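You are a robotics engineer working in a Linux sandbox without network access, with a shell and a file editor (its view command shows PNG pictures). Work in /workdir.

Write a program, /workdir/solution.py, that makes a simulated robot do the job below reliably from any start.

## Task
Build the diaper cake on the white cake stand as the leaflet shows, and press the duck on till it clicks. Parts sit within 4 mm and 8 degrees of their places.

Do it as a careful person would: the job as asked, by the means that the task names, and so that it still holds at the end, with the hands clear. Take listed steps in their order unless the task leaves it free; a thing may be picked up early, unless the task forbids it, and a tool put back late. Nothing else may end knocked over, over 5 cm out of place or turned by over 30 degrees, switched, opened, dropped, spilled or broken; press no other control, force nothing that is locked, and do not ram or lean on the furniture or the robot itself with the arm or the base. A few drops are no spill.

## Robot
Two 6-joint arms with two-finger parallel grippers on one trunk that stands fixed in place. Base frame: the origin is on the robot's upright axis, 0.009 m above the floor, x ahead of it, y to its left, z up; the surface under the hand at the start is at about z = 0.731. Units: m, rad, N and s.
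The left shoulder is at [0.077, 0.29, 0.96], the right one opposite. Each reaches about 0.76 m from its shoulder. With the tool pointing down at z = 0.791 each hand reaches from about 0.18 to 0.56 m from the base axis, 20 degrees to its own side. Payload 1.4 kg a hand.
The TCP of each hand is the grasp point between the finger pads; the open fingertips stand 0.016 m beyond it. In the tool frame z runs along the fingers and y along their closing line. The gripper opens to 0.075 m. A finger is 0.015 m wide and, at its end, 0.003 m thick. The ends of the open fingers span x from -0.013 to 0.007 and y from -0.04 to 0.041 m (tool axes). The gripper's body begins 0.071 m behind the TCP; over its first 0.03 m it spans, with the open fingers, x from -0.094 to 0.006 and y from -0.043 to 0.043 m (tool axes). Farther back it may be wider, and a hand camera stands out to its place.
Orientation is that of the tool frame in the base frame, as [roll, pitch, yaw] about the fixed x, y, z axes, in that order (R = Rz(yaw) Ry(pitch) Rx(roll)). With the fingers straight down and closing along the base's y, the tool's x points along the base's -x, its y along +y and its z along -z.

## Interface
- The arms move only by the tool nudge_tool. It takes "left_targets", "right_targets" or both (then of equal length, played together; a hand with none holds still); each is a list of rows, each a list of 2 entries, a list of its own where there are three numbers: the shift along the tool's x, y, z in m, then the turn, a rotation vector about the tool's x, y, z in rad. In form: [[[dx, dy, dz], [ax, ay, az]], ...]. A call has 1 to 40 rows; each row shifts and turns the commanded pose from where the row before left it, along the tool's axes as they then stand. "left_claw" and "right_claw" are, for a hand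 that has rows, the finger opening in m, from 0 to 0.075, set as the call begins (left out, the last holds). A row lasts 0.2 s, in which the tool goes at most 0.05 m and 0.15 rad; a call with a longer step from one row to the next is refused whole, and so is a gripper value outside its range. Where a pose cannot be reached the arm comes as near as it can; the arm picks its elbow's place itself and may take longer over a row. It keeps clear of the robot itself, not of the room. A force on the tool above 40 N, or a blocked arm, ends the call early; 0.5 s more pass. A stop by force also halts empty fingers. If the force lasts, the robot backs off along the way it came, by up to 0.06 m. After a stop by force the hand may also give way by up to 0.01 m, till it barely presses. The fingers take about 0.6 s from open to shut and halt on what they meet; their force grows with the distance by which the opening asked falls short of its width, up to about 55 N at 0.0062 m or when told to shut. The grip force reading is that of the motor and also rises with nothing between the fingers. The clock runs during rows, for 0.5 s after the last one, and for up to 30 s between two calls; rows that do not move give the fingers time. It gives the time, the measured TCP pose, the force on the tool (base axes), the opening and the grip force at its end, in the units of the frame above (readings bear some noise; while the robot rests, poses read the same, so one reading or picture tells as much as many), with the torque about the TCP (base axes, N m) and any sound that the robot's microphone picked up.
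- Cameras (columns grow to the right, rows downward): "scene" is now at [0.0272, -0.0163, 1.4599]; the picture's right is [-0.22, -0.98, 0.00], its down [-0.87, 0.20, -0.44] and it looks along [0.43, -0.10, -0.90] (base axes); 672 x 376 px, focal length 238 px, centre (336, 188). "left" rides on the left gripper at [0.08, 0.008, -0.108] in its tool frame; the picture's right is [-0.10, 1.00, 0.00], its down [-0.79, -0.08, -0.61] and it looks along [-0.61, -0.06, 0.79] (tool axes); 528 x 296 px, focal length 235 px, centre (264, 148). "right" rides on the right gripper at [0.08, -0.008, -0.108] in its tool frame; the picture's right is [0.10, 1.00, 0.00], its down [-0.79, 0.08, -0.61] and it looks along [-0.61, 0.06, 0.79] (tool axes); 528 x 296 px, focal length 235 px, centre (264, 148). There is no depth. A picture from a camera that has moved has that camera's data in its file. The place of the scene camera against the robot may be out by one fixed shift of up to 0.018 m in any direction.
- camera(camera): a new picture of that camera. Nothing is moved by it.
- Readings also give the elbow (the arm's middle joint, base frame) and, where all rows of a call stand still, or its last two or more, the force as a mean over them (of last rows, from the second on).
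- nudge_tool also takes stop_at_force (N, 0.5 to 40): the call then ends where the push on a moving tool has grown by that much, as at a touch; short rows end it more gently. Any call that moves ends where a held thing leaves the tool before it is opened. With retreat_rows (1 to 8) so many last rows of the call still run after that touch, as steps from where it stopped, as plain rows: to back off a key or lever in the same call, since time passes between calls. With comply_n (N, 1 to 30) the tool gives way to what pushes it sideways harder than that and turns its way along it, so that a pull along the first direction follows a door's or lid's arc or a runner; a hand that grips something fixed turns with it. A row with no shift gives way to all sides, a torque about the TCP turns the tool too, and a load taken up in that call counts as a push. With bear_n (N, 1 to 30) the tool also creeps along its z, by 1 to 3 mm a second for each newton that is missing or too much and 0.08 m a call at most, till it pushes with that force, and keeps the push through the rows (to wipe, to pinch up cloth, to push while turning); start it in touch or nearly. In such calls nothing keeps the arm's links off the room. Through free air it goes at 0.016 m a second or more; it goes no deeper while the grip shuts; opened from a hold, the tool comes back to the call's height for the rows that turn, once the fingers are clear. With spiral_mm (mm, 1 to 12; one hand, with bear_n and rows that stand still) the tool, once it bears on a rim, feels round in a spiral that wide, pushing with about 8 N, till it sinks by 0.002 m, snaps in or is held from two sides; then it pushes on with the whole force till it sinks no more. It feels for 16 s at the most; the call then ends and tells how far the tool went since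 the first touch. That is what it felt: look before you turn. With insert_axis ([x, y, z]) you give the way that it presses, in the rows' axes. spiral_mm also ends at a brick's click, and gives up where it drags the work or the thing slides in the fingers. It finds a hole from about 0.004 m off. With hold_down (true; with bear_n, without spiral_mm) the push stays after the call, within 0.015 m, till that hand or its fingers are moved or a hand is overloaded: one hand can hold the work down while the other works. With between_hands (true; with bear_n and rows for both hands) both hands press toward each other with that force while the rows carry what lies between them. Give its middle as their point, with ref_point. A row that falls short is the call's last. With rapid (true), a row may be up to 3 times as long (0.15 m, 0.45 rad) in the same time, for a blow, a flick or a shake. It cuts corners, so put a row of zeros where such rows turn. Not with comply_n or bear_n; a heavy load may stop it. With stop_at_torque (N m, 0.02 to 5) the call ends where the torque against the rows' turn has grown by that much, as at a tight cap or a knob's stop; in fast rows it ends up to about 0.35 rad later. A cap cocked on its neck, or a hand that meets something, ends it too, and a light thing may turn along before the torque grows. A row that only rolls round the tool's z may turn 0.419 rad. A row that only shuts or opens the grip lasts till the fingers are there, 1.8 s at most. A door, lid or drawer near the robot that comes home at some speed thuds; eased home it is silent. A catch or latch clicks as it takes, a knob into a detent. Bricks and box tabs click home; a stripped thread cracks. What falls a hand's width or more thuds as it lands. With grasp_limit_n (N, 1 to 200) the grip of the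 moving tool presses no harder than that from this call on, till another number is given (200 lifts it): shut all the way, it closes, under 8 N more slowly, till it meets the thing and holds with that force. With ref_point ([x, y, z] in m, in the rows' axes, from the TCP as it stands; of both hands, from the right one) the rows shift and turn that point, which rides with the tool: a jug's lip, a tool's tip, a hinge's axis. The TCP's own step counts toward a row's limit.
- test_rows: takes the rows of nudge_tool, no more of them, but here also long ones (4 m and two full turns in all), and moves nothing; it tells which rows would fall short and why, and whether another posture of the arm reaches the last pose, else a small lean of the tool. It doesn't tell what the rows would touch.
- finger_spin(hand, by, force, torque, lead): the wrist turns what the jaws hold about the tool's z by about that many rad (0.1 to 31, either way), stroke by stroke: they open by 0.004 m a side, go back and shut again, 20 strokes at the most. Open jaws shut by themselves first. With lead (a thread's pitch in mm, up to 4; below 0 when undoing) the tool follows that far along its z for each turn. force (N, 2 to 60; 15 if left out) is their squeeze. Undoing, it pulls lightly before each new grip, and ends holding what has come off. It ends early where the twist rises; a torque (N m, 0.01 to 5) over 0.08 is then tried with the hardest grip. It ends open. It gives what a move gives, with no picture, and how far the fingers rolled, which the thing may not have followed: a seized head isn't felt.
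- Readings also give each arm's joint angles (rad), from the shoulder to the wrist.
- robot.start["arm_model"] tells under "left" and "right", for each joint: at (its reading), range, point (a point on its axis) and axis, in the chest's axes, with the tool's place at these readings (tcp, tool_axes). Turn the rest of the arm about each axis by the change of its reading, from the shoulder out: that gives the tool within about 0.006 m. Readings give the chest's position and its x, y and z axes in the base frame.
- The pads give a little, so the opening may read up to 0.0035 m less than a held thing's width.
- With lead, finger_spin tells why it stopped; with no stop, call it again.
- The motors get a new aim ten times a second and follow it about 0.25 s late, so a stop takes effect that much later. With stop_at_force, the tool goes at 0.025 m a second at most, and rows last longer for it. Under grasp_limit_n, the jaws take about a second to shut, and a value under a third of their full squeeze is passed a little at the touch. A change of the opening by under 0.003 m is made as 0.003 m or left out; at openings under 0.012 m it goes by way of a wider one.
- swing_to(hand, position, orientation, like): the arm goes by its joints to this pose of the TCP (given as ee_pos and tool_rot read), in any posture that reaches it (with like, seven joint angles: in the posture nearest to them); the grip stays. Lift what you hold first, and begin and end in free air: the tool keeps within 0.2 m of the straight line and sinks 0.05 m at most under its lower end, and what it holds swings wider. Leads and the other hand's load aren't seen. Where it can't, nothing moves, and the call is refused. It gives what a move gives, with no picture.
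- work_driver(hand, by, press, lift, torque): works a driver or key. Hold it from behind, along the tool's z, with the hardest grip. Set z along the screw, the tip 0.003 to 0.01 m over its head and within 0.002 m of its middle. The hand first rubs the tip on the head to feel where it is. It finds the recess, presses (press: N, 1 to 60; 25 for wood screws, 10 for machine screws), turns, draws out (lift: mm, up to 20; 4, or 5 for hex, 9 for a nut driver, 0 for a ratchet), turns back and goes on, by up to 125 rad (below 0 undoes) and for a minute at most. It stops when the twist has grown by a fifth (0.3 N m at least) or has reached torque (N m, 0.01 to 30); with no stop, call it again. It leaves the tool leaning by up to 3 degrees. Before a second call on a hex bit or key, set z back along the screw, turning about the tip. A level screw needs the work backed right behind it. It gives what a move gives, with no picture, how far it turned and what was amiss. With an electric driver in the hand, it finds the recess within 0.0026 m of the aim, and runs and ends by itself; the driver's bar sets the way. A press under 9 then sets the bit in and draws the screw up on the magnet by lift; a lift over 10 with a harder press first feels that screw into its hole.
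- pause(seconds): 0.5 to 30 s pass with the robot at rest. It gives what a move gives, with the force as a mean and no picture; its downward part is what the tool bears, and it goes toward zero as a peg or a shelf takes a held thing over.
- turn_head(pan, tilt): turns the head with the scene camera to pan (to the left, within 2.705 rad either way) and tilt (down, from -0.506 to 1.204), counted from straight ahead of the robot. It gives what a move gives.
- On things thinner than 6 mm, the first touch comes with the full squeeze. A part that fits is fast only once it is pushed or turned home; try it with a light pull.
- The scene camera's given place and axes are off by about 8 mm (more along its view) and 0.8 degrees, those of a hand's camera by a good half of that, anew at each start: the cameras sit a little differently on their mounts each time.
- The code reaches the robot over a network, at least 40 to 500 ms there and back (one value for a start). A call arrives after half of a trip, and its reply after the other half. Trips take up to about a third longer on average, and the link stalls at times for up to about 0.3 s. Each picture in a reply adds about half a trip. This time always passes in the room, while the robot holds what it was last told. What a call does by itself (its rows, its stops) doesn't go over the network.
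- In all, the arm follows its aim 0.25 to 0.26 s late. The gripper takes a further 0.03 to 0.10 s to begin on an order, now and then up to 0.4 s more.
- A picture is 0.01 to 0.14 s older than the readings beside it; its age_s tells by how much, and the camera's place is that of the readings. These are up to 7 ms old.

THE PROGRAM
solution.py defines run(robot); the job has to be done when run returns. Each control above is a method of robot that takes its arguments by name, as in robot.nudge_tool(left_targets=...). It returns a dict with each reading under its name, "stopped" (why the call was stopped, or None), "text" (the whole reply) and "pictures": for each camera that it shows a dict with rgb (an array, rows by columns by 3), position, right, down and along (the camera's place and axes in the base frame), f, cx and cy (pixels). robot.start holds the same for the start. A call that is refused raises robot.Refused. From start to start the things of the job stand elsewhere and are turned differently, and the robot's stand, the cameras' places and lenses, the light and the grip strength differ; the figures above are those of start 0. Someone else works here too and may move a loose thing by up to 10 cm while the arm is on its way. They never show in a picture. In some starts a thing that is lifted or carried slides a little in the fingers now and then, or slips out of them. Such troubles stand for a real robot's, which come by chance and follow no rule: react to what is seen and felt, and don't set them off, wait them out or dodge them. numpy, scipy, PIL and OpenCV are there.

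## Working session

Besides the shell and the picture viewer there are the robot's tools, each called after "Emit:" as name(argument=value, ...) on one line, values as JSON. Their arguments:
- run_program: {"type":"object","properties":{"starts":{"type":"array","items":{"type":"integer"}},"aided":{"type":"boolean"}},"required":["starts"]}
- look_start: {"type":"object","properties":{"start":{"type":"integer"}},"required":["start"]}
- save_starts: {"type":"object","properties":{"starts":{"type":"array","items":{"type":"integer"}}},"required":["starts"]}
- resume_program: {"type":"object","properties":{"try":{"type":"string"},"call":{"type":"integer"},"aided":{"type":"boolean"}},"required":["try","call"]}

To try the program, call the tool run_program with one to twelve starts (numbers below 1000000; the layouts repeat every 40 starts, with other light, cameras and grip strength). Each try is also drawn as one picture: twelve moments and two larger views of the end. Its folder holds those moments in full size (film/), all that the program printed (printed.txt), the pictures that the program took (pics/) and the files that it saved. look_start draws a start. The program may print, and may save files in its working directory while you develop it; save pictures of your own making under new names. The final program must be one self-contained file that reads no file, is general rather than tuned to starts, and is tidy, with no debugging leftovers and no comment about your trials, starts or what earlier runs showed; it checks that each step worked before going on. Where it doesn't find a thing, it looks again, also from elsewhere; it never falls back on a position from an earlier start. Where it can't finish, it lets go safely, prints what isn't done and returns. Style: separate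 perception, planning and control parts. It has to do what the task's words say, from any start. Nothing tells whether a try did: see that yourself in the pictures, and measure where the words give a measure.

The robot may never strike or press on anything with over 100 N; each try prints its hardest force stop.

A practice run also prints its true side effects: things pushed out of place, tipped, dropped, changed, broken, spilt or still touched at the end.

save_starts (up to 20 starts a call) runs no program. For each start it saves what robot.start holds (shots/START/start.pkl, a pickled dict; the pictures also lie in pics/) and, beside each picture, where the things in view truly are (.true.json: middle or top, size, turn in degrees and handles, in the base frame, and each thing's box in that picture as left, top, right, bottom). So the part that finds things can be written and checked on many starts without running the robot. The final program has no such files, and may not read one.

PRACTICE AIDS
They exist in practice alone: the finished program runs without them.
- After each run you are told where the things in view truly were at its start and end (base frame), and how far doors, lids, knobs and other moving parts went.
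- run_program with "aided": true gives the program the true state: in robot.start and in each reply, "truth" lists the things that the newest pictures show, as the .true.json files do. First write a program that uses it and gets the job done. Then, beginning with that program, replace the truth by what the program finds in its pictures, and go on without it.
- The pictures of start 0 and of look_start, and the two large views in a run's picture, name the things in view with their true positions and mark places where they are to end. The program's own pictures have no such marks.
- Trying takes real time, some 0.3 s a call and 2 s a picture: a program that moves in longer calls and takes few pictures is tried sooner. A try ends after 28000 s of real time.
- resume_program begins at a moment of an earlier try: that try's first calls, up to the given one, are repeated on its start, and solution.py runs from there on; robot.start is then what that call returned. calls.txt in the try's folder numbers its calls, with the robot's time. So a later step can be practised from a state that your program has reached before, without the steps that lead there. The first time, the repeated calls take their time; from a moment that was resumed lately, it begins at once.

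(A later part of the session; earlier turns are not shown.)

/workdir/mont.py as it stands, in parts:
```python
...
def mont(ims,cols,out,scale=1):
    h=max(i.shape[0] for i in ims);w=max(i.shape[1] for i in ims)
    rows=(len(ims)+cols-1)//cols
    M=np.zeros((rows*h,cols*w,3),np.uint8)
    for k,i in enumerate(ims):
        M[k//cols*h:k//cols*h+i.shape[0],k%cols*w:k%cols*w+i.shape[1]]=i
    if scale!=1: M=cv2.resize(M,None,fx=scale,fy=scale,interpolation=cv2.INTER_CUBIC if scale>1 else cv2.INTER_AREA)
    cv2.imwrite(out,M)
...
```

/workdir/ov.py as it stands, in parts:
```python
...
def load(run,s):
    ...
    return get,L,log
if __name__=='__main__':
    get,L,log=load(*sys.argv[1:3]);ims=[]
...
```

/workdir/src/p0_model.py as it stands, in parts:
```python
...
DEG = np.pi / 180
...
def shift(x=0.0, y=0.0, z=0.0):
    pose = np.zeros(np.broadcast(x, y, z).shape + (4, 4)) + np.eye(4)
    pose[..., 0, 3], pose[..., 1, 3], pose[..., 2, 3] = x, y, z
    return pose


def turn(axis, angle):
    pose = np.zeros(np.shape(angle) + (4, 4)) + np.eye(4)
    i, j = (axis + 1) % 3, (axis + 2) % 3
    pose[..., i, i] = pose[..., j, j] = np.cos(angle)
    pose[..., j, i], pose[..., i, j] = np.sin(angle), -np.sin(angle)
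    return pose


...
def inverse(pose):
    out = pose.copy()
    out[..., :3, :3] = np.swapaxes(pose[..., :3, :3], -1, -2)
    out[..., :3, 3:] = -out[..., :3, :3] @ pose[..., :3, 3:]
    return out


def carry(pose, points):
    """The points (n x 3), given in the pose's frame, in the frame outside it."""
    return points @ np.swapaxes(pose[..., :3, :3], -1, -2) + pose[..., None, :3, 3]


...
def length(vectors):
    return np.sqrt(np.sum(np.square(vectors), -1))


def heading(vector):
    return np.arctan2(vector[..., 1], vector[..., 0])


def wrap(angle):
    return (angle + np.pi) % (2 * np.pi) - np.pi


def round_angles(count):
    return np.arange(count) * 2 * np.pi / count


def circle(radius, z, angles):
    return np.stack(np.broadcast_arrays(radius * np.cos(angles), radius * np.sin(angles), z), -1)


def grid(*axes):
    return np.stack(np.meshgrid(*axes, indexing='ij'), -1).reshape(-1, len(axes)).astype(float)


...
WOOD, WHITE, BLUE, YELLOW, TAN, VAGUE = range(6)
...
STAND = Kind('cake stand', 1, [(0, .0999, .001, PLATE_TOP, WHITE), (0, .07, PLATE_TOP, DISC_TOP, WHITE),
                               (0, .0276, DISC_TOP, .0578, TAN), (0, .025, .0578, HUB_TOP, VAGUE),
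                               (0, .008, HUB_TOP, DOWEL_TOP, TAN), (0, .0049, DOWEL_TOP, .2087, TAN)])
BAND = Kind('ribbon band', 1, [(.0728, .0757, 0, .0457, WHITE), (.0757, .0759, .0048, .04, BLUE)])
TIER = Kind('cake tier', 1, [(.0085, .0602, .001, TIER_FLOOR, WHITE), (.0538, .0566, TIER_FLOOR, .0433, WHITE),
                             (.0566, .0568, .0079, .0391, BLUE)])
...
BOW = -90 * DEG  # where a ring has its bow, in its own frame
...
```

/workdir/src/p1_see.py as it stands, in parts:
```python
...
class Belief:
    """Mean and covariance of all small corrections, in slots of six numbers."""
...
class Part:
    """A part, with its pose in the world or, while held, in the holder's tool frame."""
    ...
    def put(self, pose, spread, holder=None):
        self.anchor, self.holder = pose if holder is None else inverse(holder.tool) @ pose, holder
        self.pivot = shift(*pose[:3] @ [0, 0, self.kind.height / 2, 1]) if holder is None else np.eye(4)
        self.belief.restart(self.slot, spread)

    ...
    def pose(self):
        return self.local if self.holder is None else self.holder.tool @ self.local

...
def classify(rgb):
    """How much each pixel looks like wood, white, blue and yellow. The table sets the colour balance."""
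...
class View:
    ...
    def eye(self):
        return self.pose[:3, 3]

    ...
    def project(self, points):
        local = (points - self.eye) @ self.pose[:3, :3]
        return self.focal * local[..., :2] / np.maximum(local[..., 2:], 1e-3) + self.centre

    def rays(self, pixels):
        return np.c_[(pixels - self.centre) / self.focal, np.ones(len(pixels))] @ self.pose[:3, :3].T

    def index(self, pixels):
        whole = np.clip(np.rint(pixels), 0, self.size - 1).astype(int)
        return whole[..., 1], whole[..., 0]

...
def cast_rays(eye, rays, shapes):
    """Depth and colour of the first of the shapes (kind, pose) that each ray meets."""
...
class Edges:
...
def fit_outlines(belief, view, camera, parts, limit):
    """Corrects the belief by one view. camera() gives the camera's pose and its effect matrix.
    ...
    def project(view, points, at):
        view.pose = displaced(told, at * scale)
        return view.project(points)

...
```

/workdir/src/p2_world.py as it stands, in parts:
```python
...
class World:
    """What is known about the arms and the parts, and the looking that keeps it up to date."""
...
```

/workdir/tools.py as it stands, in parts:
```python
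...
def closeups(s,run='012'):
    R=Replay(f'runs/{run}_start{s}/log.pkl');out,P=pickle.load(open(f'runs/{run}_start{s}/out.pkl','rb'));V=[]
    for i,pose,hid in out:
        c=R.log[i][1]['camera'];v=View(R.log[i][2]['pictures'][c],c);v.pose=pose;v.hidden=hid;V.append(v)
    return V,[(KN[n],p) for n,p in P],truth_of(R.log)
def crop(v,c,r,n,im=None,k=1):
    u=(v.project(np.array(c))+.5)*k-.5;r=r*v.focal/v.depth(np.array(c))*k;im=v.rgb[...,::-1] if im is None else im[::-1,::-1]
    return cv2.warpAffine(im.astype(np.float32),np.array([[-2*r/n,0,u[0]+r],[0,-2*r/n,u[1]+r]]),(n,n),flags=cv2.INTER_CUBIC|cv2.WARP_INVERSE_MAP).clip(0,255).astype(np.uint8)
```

```bash
cd /workdir && cat > t_jam.py <<'E'
from ov import *
get,L,log=load(14,38)
for i in (216,222,229,235):
    v,sh,T=get(i); st=[p for k,p in sh if k is STAND][0]
    mount=World(type('R',(),dict(start=pickle.load(open('shots/38/start.pkl','rb'))))).arms['left'].mount
    tool=v.pose@inverse(mount)
    jam=shift(z=.115-tool[2,3])@tool
    pts=carry(inverse(jam)@st,np.array([[0,0,.197],[0,0,.21],[0,0,.17],[0,0,.14]]))
    print(i,tool[:3,3]*1e3,'\n',pts*1e3)
    cam=carry(inverse(st)@jam,np.array([[.087,0,-.118],[.08,.008,-.108]]));print('cam',cam*1e3,length(cam[:,:2])*1e3)
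for i in (218,219,220,226,227,232,233,238,239,240): print(i,log[i-1][2]['left_contact_force'],log[i-1][2]['left_moment'])
E
python t_jam.py; python ov.py 14 38 2 1.5 217 236
```

```text
216 [420.84 -37.23 156.46] 
 [[-73.68  48.4  -39.05]
 [-84.41  48.17 -46.39]
 [-51.4   48.87 -23.81]
 [-26.64  49.4   -6.88]]
cam [[-163.49    7.95  109.8 ]
 [-149.25   11.16  109.8 ]] [163.68 149.66]
222 [419.84 -36.23 154.8 ] 
 [[-74.55  47.32 -38.29]
 [-85.25  47.03 -45.67]
 [-52.34  47.94 -22.95]
 [-27.67  48.62  -5.9 ]]
cam [[-164.75    8.11  110.48]
 [-150.53   11.4   110.37]] [164.95 150.96]
229 [421.52 -35.24 156.85] 
 [[-73.98  45.6  -39.25]
 [-84.7   45.26 -46.6 ]
 [-51.71  46.3  -23.99]
 [-26.97  47.07  -7.04]]
cam [[-162.83    9.93  109.93]
 [-148.59   13.14  109.85]] [163.13 149.17]
235 [421.17 -35.61 156.81] 
 [[-73.33  46.43 -40.13]
 [-83.93  46.15 -47.65]
 [-51.31  47.01 -24.51]
 [-26.85  47.66  -7.15]]
cam [[-163.26   10.02  112.33]
 [-149.02   13.19  112.08]] [163.57 149.6 ]
218 [-1.4, -0.7, 0.4] [0.0, -0.01, 0.06]
219 [-2.7, 2.8, 0.6] [-0.14, 0.01, 0.02]
220 [-1.7, -0.3, 2.9] [0.14, -0.15, 0.12]
226 [0.7, -0.9, 1.5] [0.07, 0.02, 0.03]
227 [-3.1, 1.0, 3.5] [0.09, -0.3, 0.11]
232 [-0.4, -0.4, 0.9] [0.03, 0.01, 0.04]
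233 [-1.9, 0.7, 3.5] [0.12, -0.25, 0.13]
238 [-0.7, 0.7, 1.7] [0.02, -0.02, 0.0]
239 [-0.2, -0.3, 2.5] [0.09, 0.01, 0.03]
240 [-0.7, -1.2, 2.8] [0.18, -0.12, 0.0]
```

View /workdir/v/a.png

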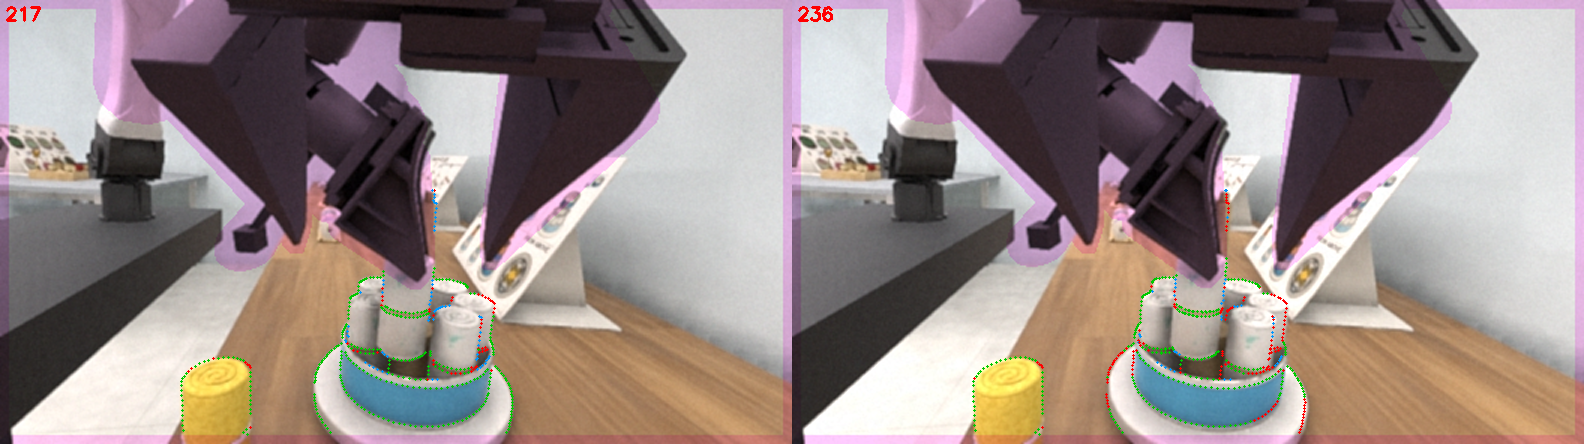

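```bash
cd /workdir && cat > t_bow0.py <<'E'
from tools import *
ims=[]
for s in (33,35,12):
    V,sh,T=closeups(s)
    for k,idx in ((BAND,range(0,8)),(TIER,range(12,20))):
        P=[p for kk,p in sh if kk is k][0];yaw=[t for t in T if t['name']==k.name][-1]['yaw']*DEG+BOW
        for i in idx:
            if i>=len(V): continue
            v=V[i];b=P[:3,3]+circle(k.tubes[-1][1],.023,yaw);d=v.eye-b
            off=wrap(heading(d)-yaw)/DEG
            if abs(off)>125: continue
            im=crop(v,b,.04,200);cv2.putText(im,f'{s}.{i} {off:.0f} {np.arcsin(d[2]/length(d))/DEG:.0f} {length(d):.2f}',(2,14),0,.45,(0,0,255),1);ims.append(im)
print(len(ims));mont.mont(ims[:35],7,'v/a.png')
E
python t_bow0.py
```

```text
27
```

View /workdir/v/a.png

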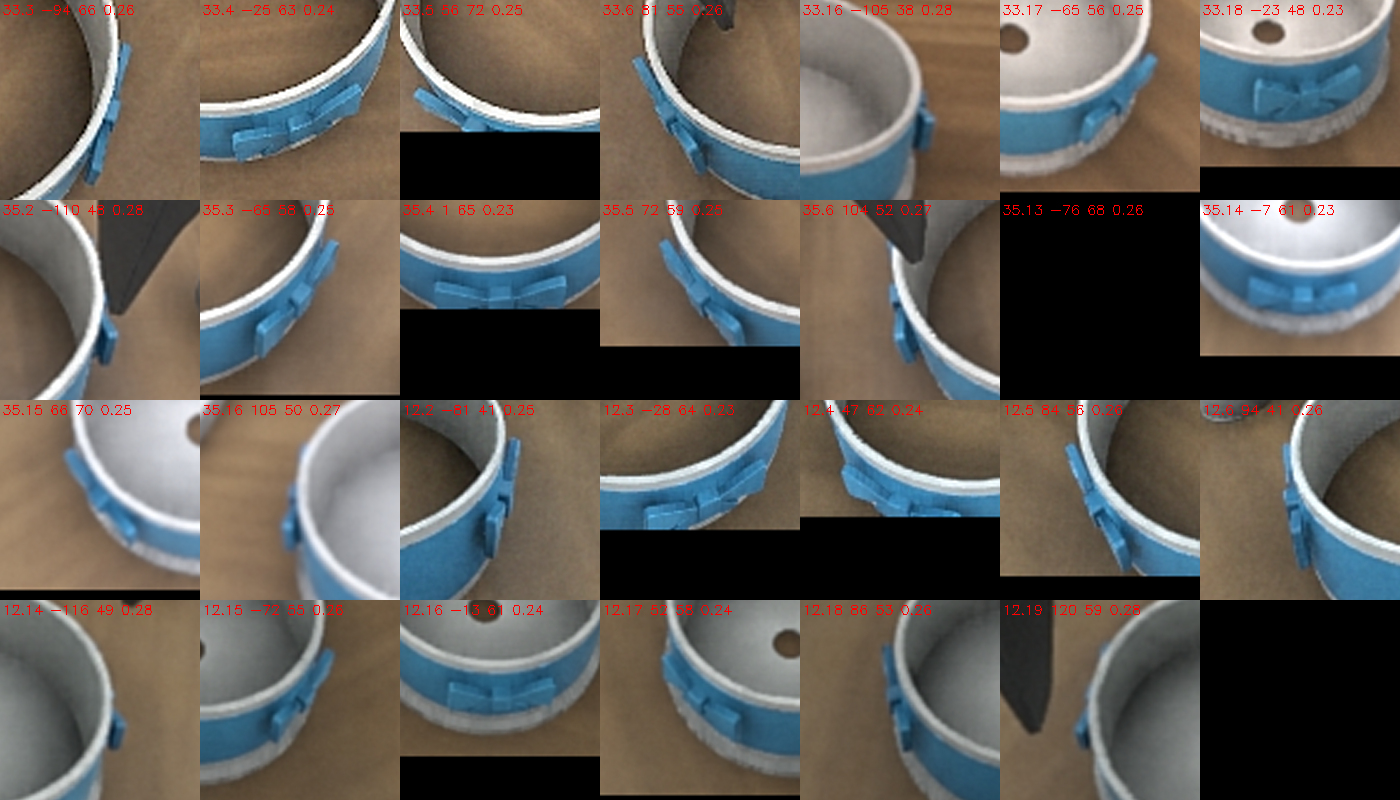

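```bash
cd /workdir && cat > t_bow.py <<'E'
from tools import *
def prep(view,shapes,pose,kind):
    h,w=view.hidden.shape
    depth,colours=(a.reshape(w,h).T for a in cast_rays(view.eye,view.rays(grid(range(w),range(h))),shapes))
    telling=(view.hidden==0)&~ndimage.binary_dilation(colours==BLUE)
    return depth,telling*(view.colours[...,BLUE]-.4)
def ev(view,pre,pose,kind,par,yaws):
    W,x0,x1,mid,h0,h1=np.array(par)/1e3
    depth,gain=pre
    x,y,z=grid(np.linspace(x0,x1,4),np.linspace(-1,1,61),np.linspace(-1,1,17)).T
    pts=carry(pose@turn(Z,yaws),np.c_[kind.tubes[-1][1]+x,W*y,mid+z*(h0+(h1-h0)*abs(y))])
    r,c=view.index(view.project(pts))
    flat=np.sort(np.where(view.depth(pts)<depth[r,c],r*depth.shape[1]+c,0),1)
    return np.sum(gain.ravel()[flat[:,1:]]*(np.diff(flat,axis=1)>0),1)
D={BAND:[],TIER:[]}
for s in (33,35,12):
    V,sh,T=closeups(s)
    for k,idx in ((BAND,range(0,8)),(TIER,range(12,20))):
        P=[p for kk,p in sh if kk is k][0];P=shift(*P[:3,3]);yaw=[t for t in T if t['name']==k.name][-1]['yaw']*DEG+BOW
        for i in idx:
            if i>=len(V): continue
            v=V[i];v.colours=classify(v.rgb);d=v.eye-P[:3,3]
            D[k].append((s,i,v,prep(v,sh,P,k),P,yaw,wrap(heading(d)-yaw)/DEG))
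from scipy.optimize import minimize
for k in D:
    use=[d for d in D[k] if 20<abs(d[6])<110]
    f=lambda par:-sum(ev(d[2],d[3],d[4],k,par,d[5]+np.arange(-1,1.1,1)*DEG).max() for d in use)
    par=np.array([26 if k is BAND else 20,0,4.5,23,4,9.]);best=f(par)
    for st in (2,1,1,.5,.5):
        for j in range(6):
            for sg in (1,-1):
                while True:
                    p=par.copy();p[j]+=sg*st;c=f(p)
                    if c<best: par,best=p,c
                    else: break
    print(k.name,par,best)
    Y_=round_angles(180)
    for s,i,v,pre,P,yaw,off in D[k]:
        e=ev(v,pre,P,k,par,Y_+yaw);far=abs(wrap(Y_))>.2
        print(s,i,f'off {off:.0f} best {wrap(Y_[e.argmax()])/DEG:.0f} score {e.max():.0f} true {e[0]:.0f} far {e[far].max():.0f}',end=' | ' if i%2==0 else '\n')
E
python t_bow.py
```

```text
ribbon band [21.5 -1.   2.5 23.   0.  11. ] -231.435
33 0 off 154 best 0 score 0 true 0 far 0 | 33 1 off -136 best 0 score 0 true 0 far 0
33 2 off -104 best 10 score 0 true -3 far 0 | 33 3 off -58 best -20 score 54 true 1 far 54
33 4 off -14 best -42 score 19 true 10 far 19 | 33 5 off 28 best 32 score 9 true -32 far 9
33 6 off 56 best 30 score 18 true -26 far 18 | 33 7 off 79 best 74 score 0 true -17 far 0
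35 0 off -164 best 60 score 0 true -5 far 0 | 35 1 off -114 best -134 score 5 true 0 far 5
35 2 off -87 best -120 score 20 true 8 far 20 | 35 3 off -42 best 4 score 3 true -2 far 1
35 4 off 1 best 0 score 0 true 0 far 0 | 35 5 off 46 best -32 score 21 true 6 far 21
35 6 off 77 best 0 score 32 true 32 far 13 | 35 7 off 106 best 2 score 1 true -3 far 0
12 0 off -154 best 4 score 0 true -2 far 0 | 12 1 off -89 best -2 score 5 true 2 far 0
12 2 off -60 best 4 score 41 true 38 far 39 | 12 3 off -16 best 6 score 15 true -3 far 0
12 4 off 28 best -2 score 31 true 26 far 0 | 12 5 off 58 best 2 score 93 true 92 far 54
12 6 off 73 best 0 score 80 true 80 far 64 | 12 7 off 131 best 108 score 0 true -3 far 0
cake tier [18.5 -1.5  2.5 25.  -6.   8. ] -226.37296
33 12 off 131 best 38 score 0 true -8 far 0 | 33 13 off 146 best 26 score 0 true -5 far 0
33 14 off -119 best -152 score 12 true -1 far 12 | 33 15 off -119 best -152 score 5 true -2 far 5
33 16 off -90 best -44 score 30 true 18 far 30 | 33 17 off -47 best -4 score 33 true 32 far 23
33 18 off -17 best 0 score 0 true 0 far 0 | 33 19 off 13 best 50 score 0 true -28 far 0
35 12 off -113 best 28 score 0 true -4 far 0 | 35 13 off -49 best 0 score 0 true 0 far 0
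35 14 off -5 best 124 score 0 true -1 far 0 | 35 15 off 41 best 0 score 5 true 5 far 0
35 16 off 86 best 0 score 31 true 31 far 19 | 35 17 off 132 best -92 score 0 true -1 far 0
35 18 off 177 best 162 score 1 true 0 far 1 | 35 19 off -155 best 12 score 0 true -1 far 0
12 12 off -174 best 38 score 0 true -1 far 0 | 12 13 off -126 best -146 score 7 true -1 far 7
12 14 off -98 best 2 score 22 true 21 far 1 | 12 15 off -54 best 2 score 28 true 25 far 17
12 16 off -9 best 118 score 0 true -1 far 0 | 12 17 off 36 best -2 score 21 true 16 far 0
12 18 off 66 best 0 score 51 true 51 far 28 | 12 19 off 96 best -2 score 14 true 12 far 0
```

```bash
cd /workdir && cat > bowdata.py <<'E'
from tools import *
def data():
  D={BAND:[],TIER:[]}
  for s in (33,35,12):
    V,sh,T=closeups(s)
    for k,idx in ((BAND,range(0,8)),(TIER,range(12,20))):
        P=[p for kk,p in sh if kk is k][0];yaw=[t for t in T if t['name']==k.name][-1]['yaw']*DEG+BOW
        for i in idx:
            v=V[i];v.colours=classify(v.rgb);b=Belief();p=Part(b,k);p.put(shift(*P[:3,3])@turn(Z,yaw),np.array([.003,.003,.003,.01,.01,0]));pose=v.pose
            sup=fit_outlines(b,v,lambda:(pose,np.zeros((6,6))),[p],18)
            d=v.eye-P[:3,3]
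            D[k].append((s,i,v,p.pose,wrap(heading(d)-yaw)/DEG,sup[p]))
  return D
if __name__=='__main__':
  ims=[]
  for k,L in data().items():
    for s,i,v,P,off,sup in L:
        if abs(off)>110 or (s,i) in ((35,13),): continue
        R=k.tubes[-1][1];im=cv2.resize(v.rgb[...,::-1].astype(np.uint8),None,fx=4,fy=4,interpolation=cv2.INTER_CUBIC)
        W=.026 if k is BAND else .02
        for x in (.001,.0045):
            poly=np.array([[R+x,y*W,.023+z] for y,z in ((-1,-.009),(0,-.003),(1,-.009),(1,.009),(0,.003),(-1,.009))])
            cv2.polylines(im,[np.rint((v.project(carry(P,poly))+.5)*4-.5).astype(np.int32)],True,(0,0,255) if x>.002 else (0,255,255),1)
        c=crop(v,carry(P,np.array([[R,0,.023]]))[0],.036,260,im[::-1,::-1],4);cv2.putText(c,f'{s}.{i} {off:.0f} {sup[1]:.2f}',(2,14),0,.45,(0,0,255),1);ims.append(c)
  mont.mont(ims[:24],6,'v/a.png')
E
python bowdata.py
```

```text
(no output)
```

View /workdir/v/a.png

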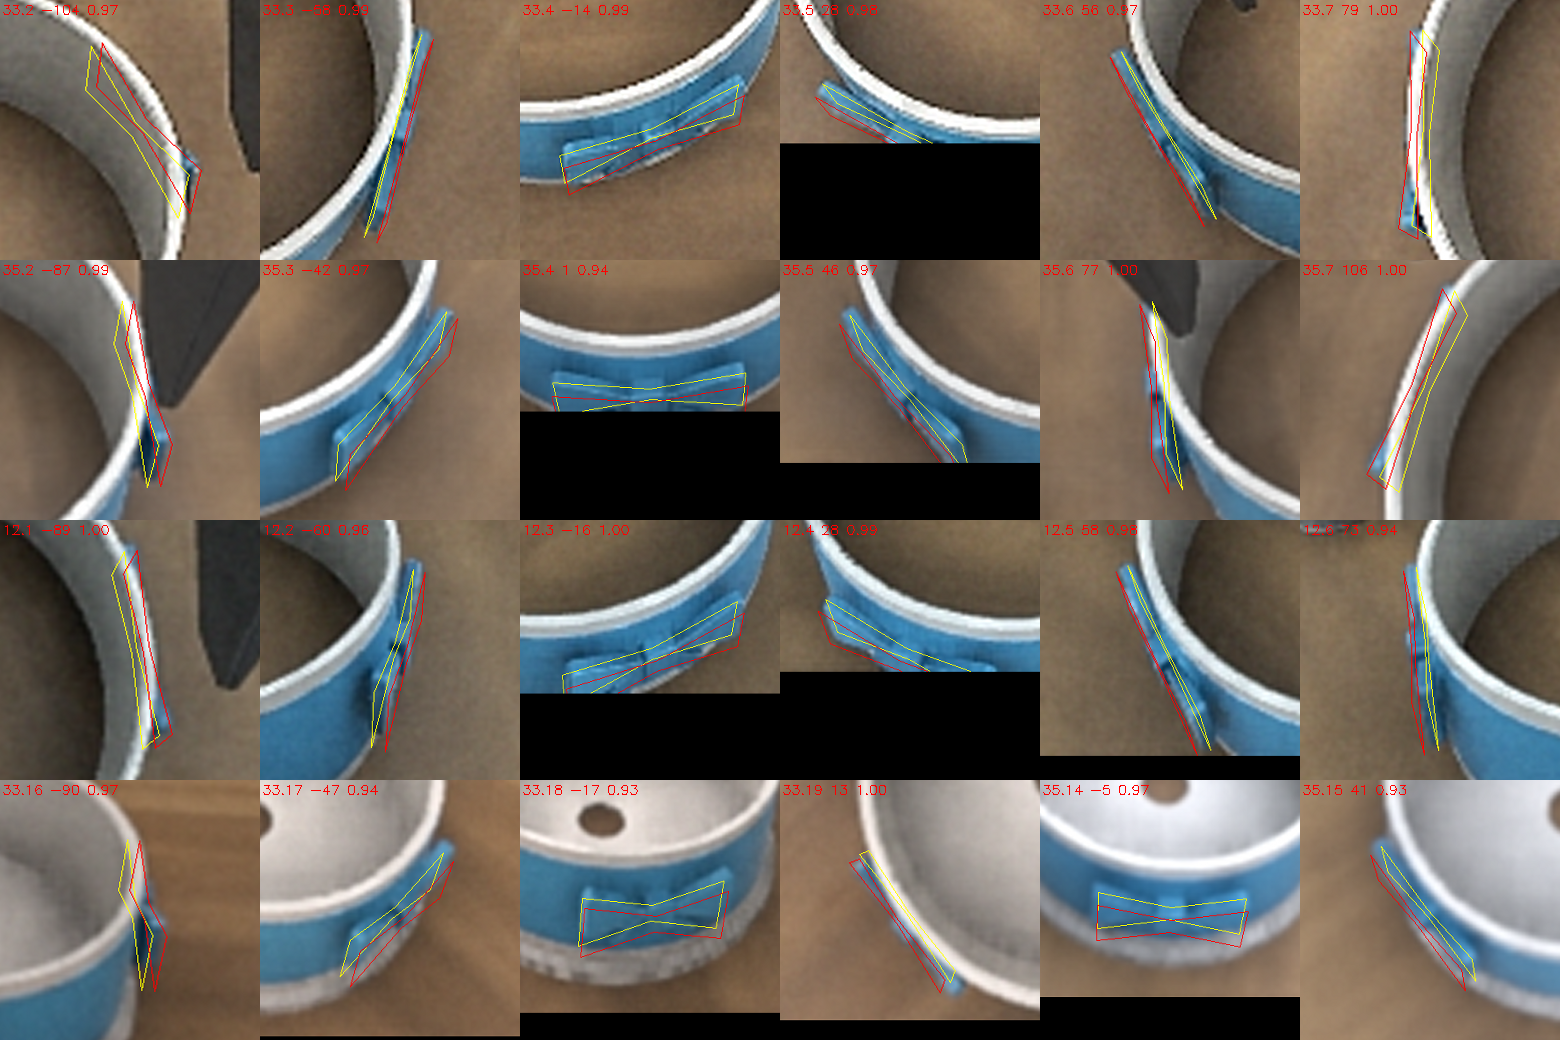

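```bash
cd /workdir && cat > t_bow.py <<'E'
from bowdata import *
def prep(view,shapes,pose,kind):
    h,w=view.hidden.shape
    depth,colours=(a.reshape(w,h).T for a in cast_rays(view.eye,view.rays(grid(range(w),range(h))),shapes))
    telling=(view.hidden==0)&~ndimage.binary_dilation(colours==BLUE)
    return depth,telling*(view.colours[...,BLUE]-.3*(view.colours[...,WOOD]+view.colours[...,WHITE])*1.3)
def ev(view,pre,pose,kind,par,yaws):
    W,x0,x1,mid,h0,h1=np.array(par)/1e3
    depth,gain=pre
    x,y,z=grid(np.linspace(x0,x1,5),np.linspace(-1,1,61),np.linspace(-1,1,15)).T
    pts=carry(pose@turn(Z,yaws),np.c_[kind.tubes[-1][1]+x,W*y,mid+z*(h0+(h1-h0)*abs(y))])
    r,c=view.index(view.project(pts))
    flat=np.sort(np.where(view.depth(pts)<depth[r,c],r*depth.shape[1]+c,0),1)
    return np.sum(gain.ravel()[flat[:,1:]]*(np.diff(flat,axis=1)>0),1)
for k,L in data().items():
    L=[(s,i,v,prep(v,[(k,P)],P,k),P,off) for s,i,v,P,off,sup in L]
    use=[d for d in L if 10<abs(d[5])<110]
    f=lambda par:-sum(ev(d[2],d[3],d[4],k,par,np.zeros(1)).max() for d in use)
    par=np.array([26 if k is BAND else 21,0,3,23,4,9.]);best=f(par)
    for st in (1,.5,.5):
        for j in (0,1,2,3,5):
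            for sg in (1,-1):
                while True:
                    p=par.copy();p[j]+=sg*st;c=f(p)
                    if c<best: par,best=p,c
                    else: break
    print(k.name,par,best)
    Y_=round_angles(180);E={}
    for s,i,v,pre,P,off in L:
        e=E[s,i]=ev(v,pre,P,k,par,Y_);far=abs(wrap(Y_))>.12
        if e.max()>3:print(s,i,f'off {off:.0f} best {wrap(Y_[e.argmax()])/DEG:.0f} sc {e.max():.0f} true {e[0]:.0f} far {e[far].max():.0f}',end=' | ' if i%2==0 else '\n')
    for s in (33,35,12):
        e=sum(v for kk,v in E.items() if kk[0]==s);print('\nsum',s,np.roll(e,4)[:9].round(),e[far].max())
E
python t_bow.py
```

```text
ribbon band [25.  -1.   3.  25.   4.   8.5] -1466.5839
33 2 off -104 best 0 sc 6 true 6 far 0 | 33 3 off -58 best 2 sc 193 true 192 far 114
33 4 off -14 best 2 sc 18 true 14 far 0 | 33 5 off 28 best 0 sc 105 true 105 far 33
33 6 off 56 best 0 sc 147 true 147 far 84 | 33 7 off 79 best 0 sc 40 true 40 far 3
35 0 off -164 best 0 sc 12 true 12 far 6 | 35 2 off -87 best 0 sc 56 true 56 far 27 | 35 3 off -42 best 0 sc 84 true 84 far 38
35 5 off 46 best -2 sc 136 true 134 far 82
35 6 off 77 best -2 sc 120 true 117 far 73 | 35 7 off 106 best 0 sc 7 true 7 far 0
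12 1 off -89 best 0 sc 8 true 8 far 0
12 2 off -60 best 0 sc 106 true 106 far 74 | 12 3 off -16 best 2 sc 26 true 20 far 2
12 4 off 28 best 0 sc 78 true 78 far 12 | 12 5 off 58 best 0 sc 187 true 187 far 119
12 6 off 73 best 0 sc 165 true 165 far 100 | 
sum 33 [173. 222. 302. 403. 505. 475. 376. 276. 201.] 201.10129

sum 35 [177. 230. 295. 382. 409. 344. 273. 204. 141.] 176.95213

sum 12 [235. 281. 346. 441. 558. 536. 423. 319. 253.] 252.53055
cake tier [19.  -1.5  3.  26.   4.   7.5] -625.3618
33 13 off 146 best 0 sc 10 true 10 far 0
33 16 off -90 best 2 sc 72 true 68 far 60 | 33 17 off -47 best 4 sc 89 true 77 far 71
33 19 off 13 best 2 sc 49 true 38 far 16
35 15 off 41 best 0 sc 88 true 88 far 56
35 16 off 86 best 0 sc 66 true 66 far 46 | 12 14 off -98 best 0 sc 39 true 39 far 8 | 12 15 off -54 best 2 sc 92 true 88 far 65
12 17 off 36 best 0 sc 42 true 42 far 16
12 18 off 66 best 2 sc 98 true 97 far 73 | 12 19 off 96 best 0 sc 22 true 22 far 1

sum 33 [ 11.  46.  90. 132. 186. 210. 185. 150. 105.] 104.708626

sum 35 [ 70.  91. 115. 136. 140. 122. 100.  72.  61.] 69.898766

sum 12 [140. 165. 204. 248. 282. 273. 233. 184. 142.] 142.4068
```

```bash
cd /workdir && cat > t_col.py <<'E'
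from ov import *
import matplotlib
E
cat > t_col.py <<'E'
from ov import *
ims=[]
for run,s in ((14,38),(14,31),(14,32),(14,33)):
    get,L,log=load(run,s);H={n:np.zeros((260,260,3),np.float32) for n in ('scene','left','right')};bad=[]
    for i in list(L)[::2 if s==38 else 1]:
        v,sh,T=get(i);h,w=v.hidden.shape
        d,c=(a.reshape(w//2,h//2).T for a in cast_rays(v.eye,v.rays(grid(range(0,w,2),range(0,h,2))),sh))
        r,g,b=cv2.split(cv2.GaussianBlur(v.rgb,(0,0),.7)[::2,::2]);wa,ti=(r-b)/(r+b+10),(g-r)/(g+r+10)
        rays=v.rays(grid(range(0,w,2),range(0,h,2))).reshape(w//2,h//2,3).transpose(1,0,2);pt=v.eye-rays*v.eye[2]/np.minimum(rays[...,2:],-1e-3)
        ok=v.hidden[::2,::2]==0
        for ch,m in ((2,(c==WOOD)&(pt[...,0]>.22)&(pt[...,0]<.55)&(abs(pt[...,1])<.35)),(1,c==YELLOW),(0,c==WHITE)):
            m=ndimage.binary_erosion(m&ok,iterations=2)
            np.add.at(H[v.name][...,ch],(np.clip((.1-ti[m])*700,0,259).astype(int),np.clip((wa[m]+.15)*300,0,259).astype(int)),1)
            if ch==1 and m.sum()>30 and v.colours[::2,::2,YELLOW][m].mean()<.85: bad.append((i,v.name[0],round(float(v.colours[::2,::2,YELLOW][m].mean()),2)))
    print(s,bad)
    for n,h in H.items():
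        im=(255*(h/h.max((0,1)).clip(1))**.3).astype(np.uint8)
        cv2.line(im,(int(.12*300),0),(int((.17+.54+.15)*300),259),(255,255,255));cv2.putText(im,f'{s} {n}',(150,15),0,.5,(255,255,255));ims.append(im)
mont.mont(ims,6,'v/a.png')
E
python t_col.py
```

```text
38 []
31 [(34, 'r', 0.78), (37, 'r', 0.8), (70, 'r', 0.01)]
32 [(33, 'r', 0.83), (36, 'r', 0.84), (63, 'r', 0.4)]
33 []
```

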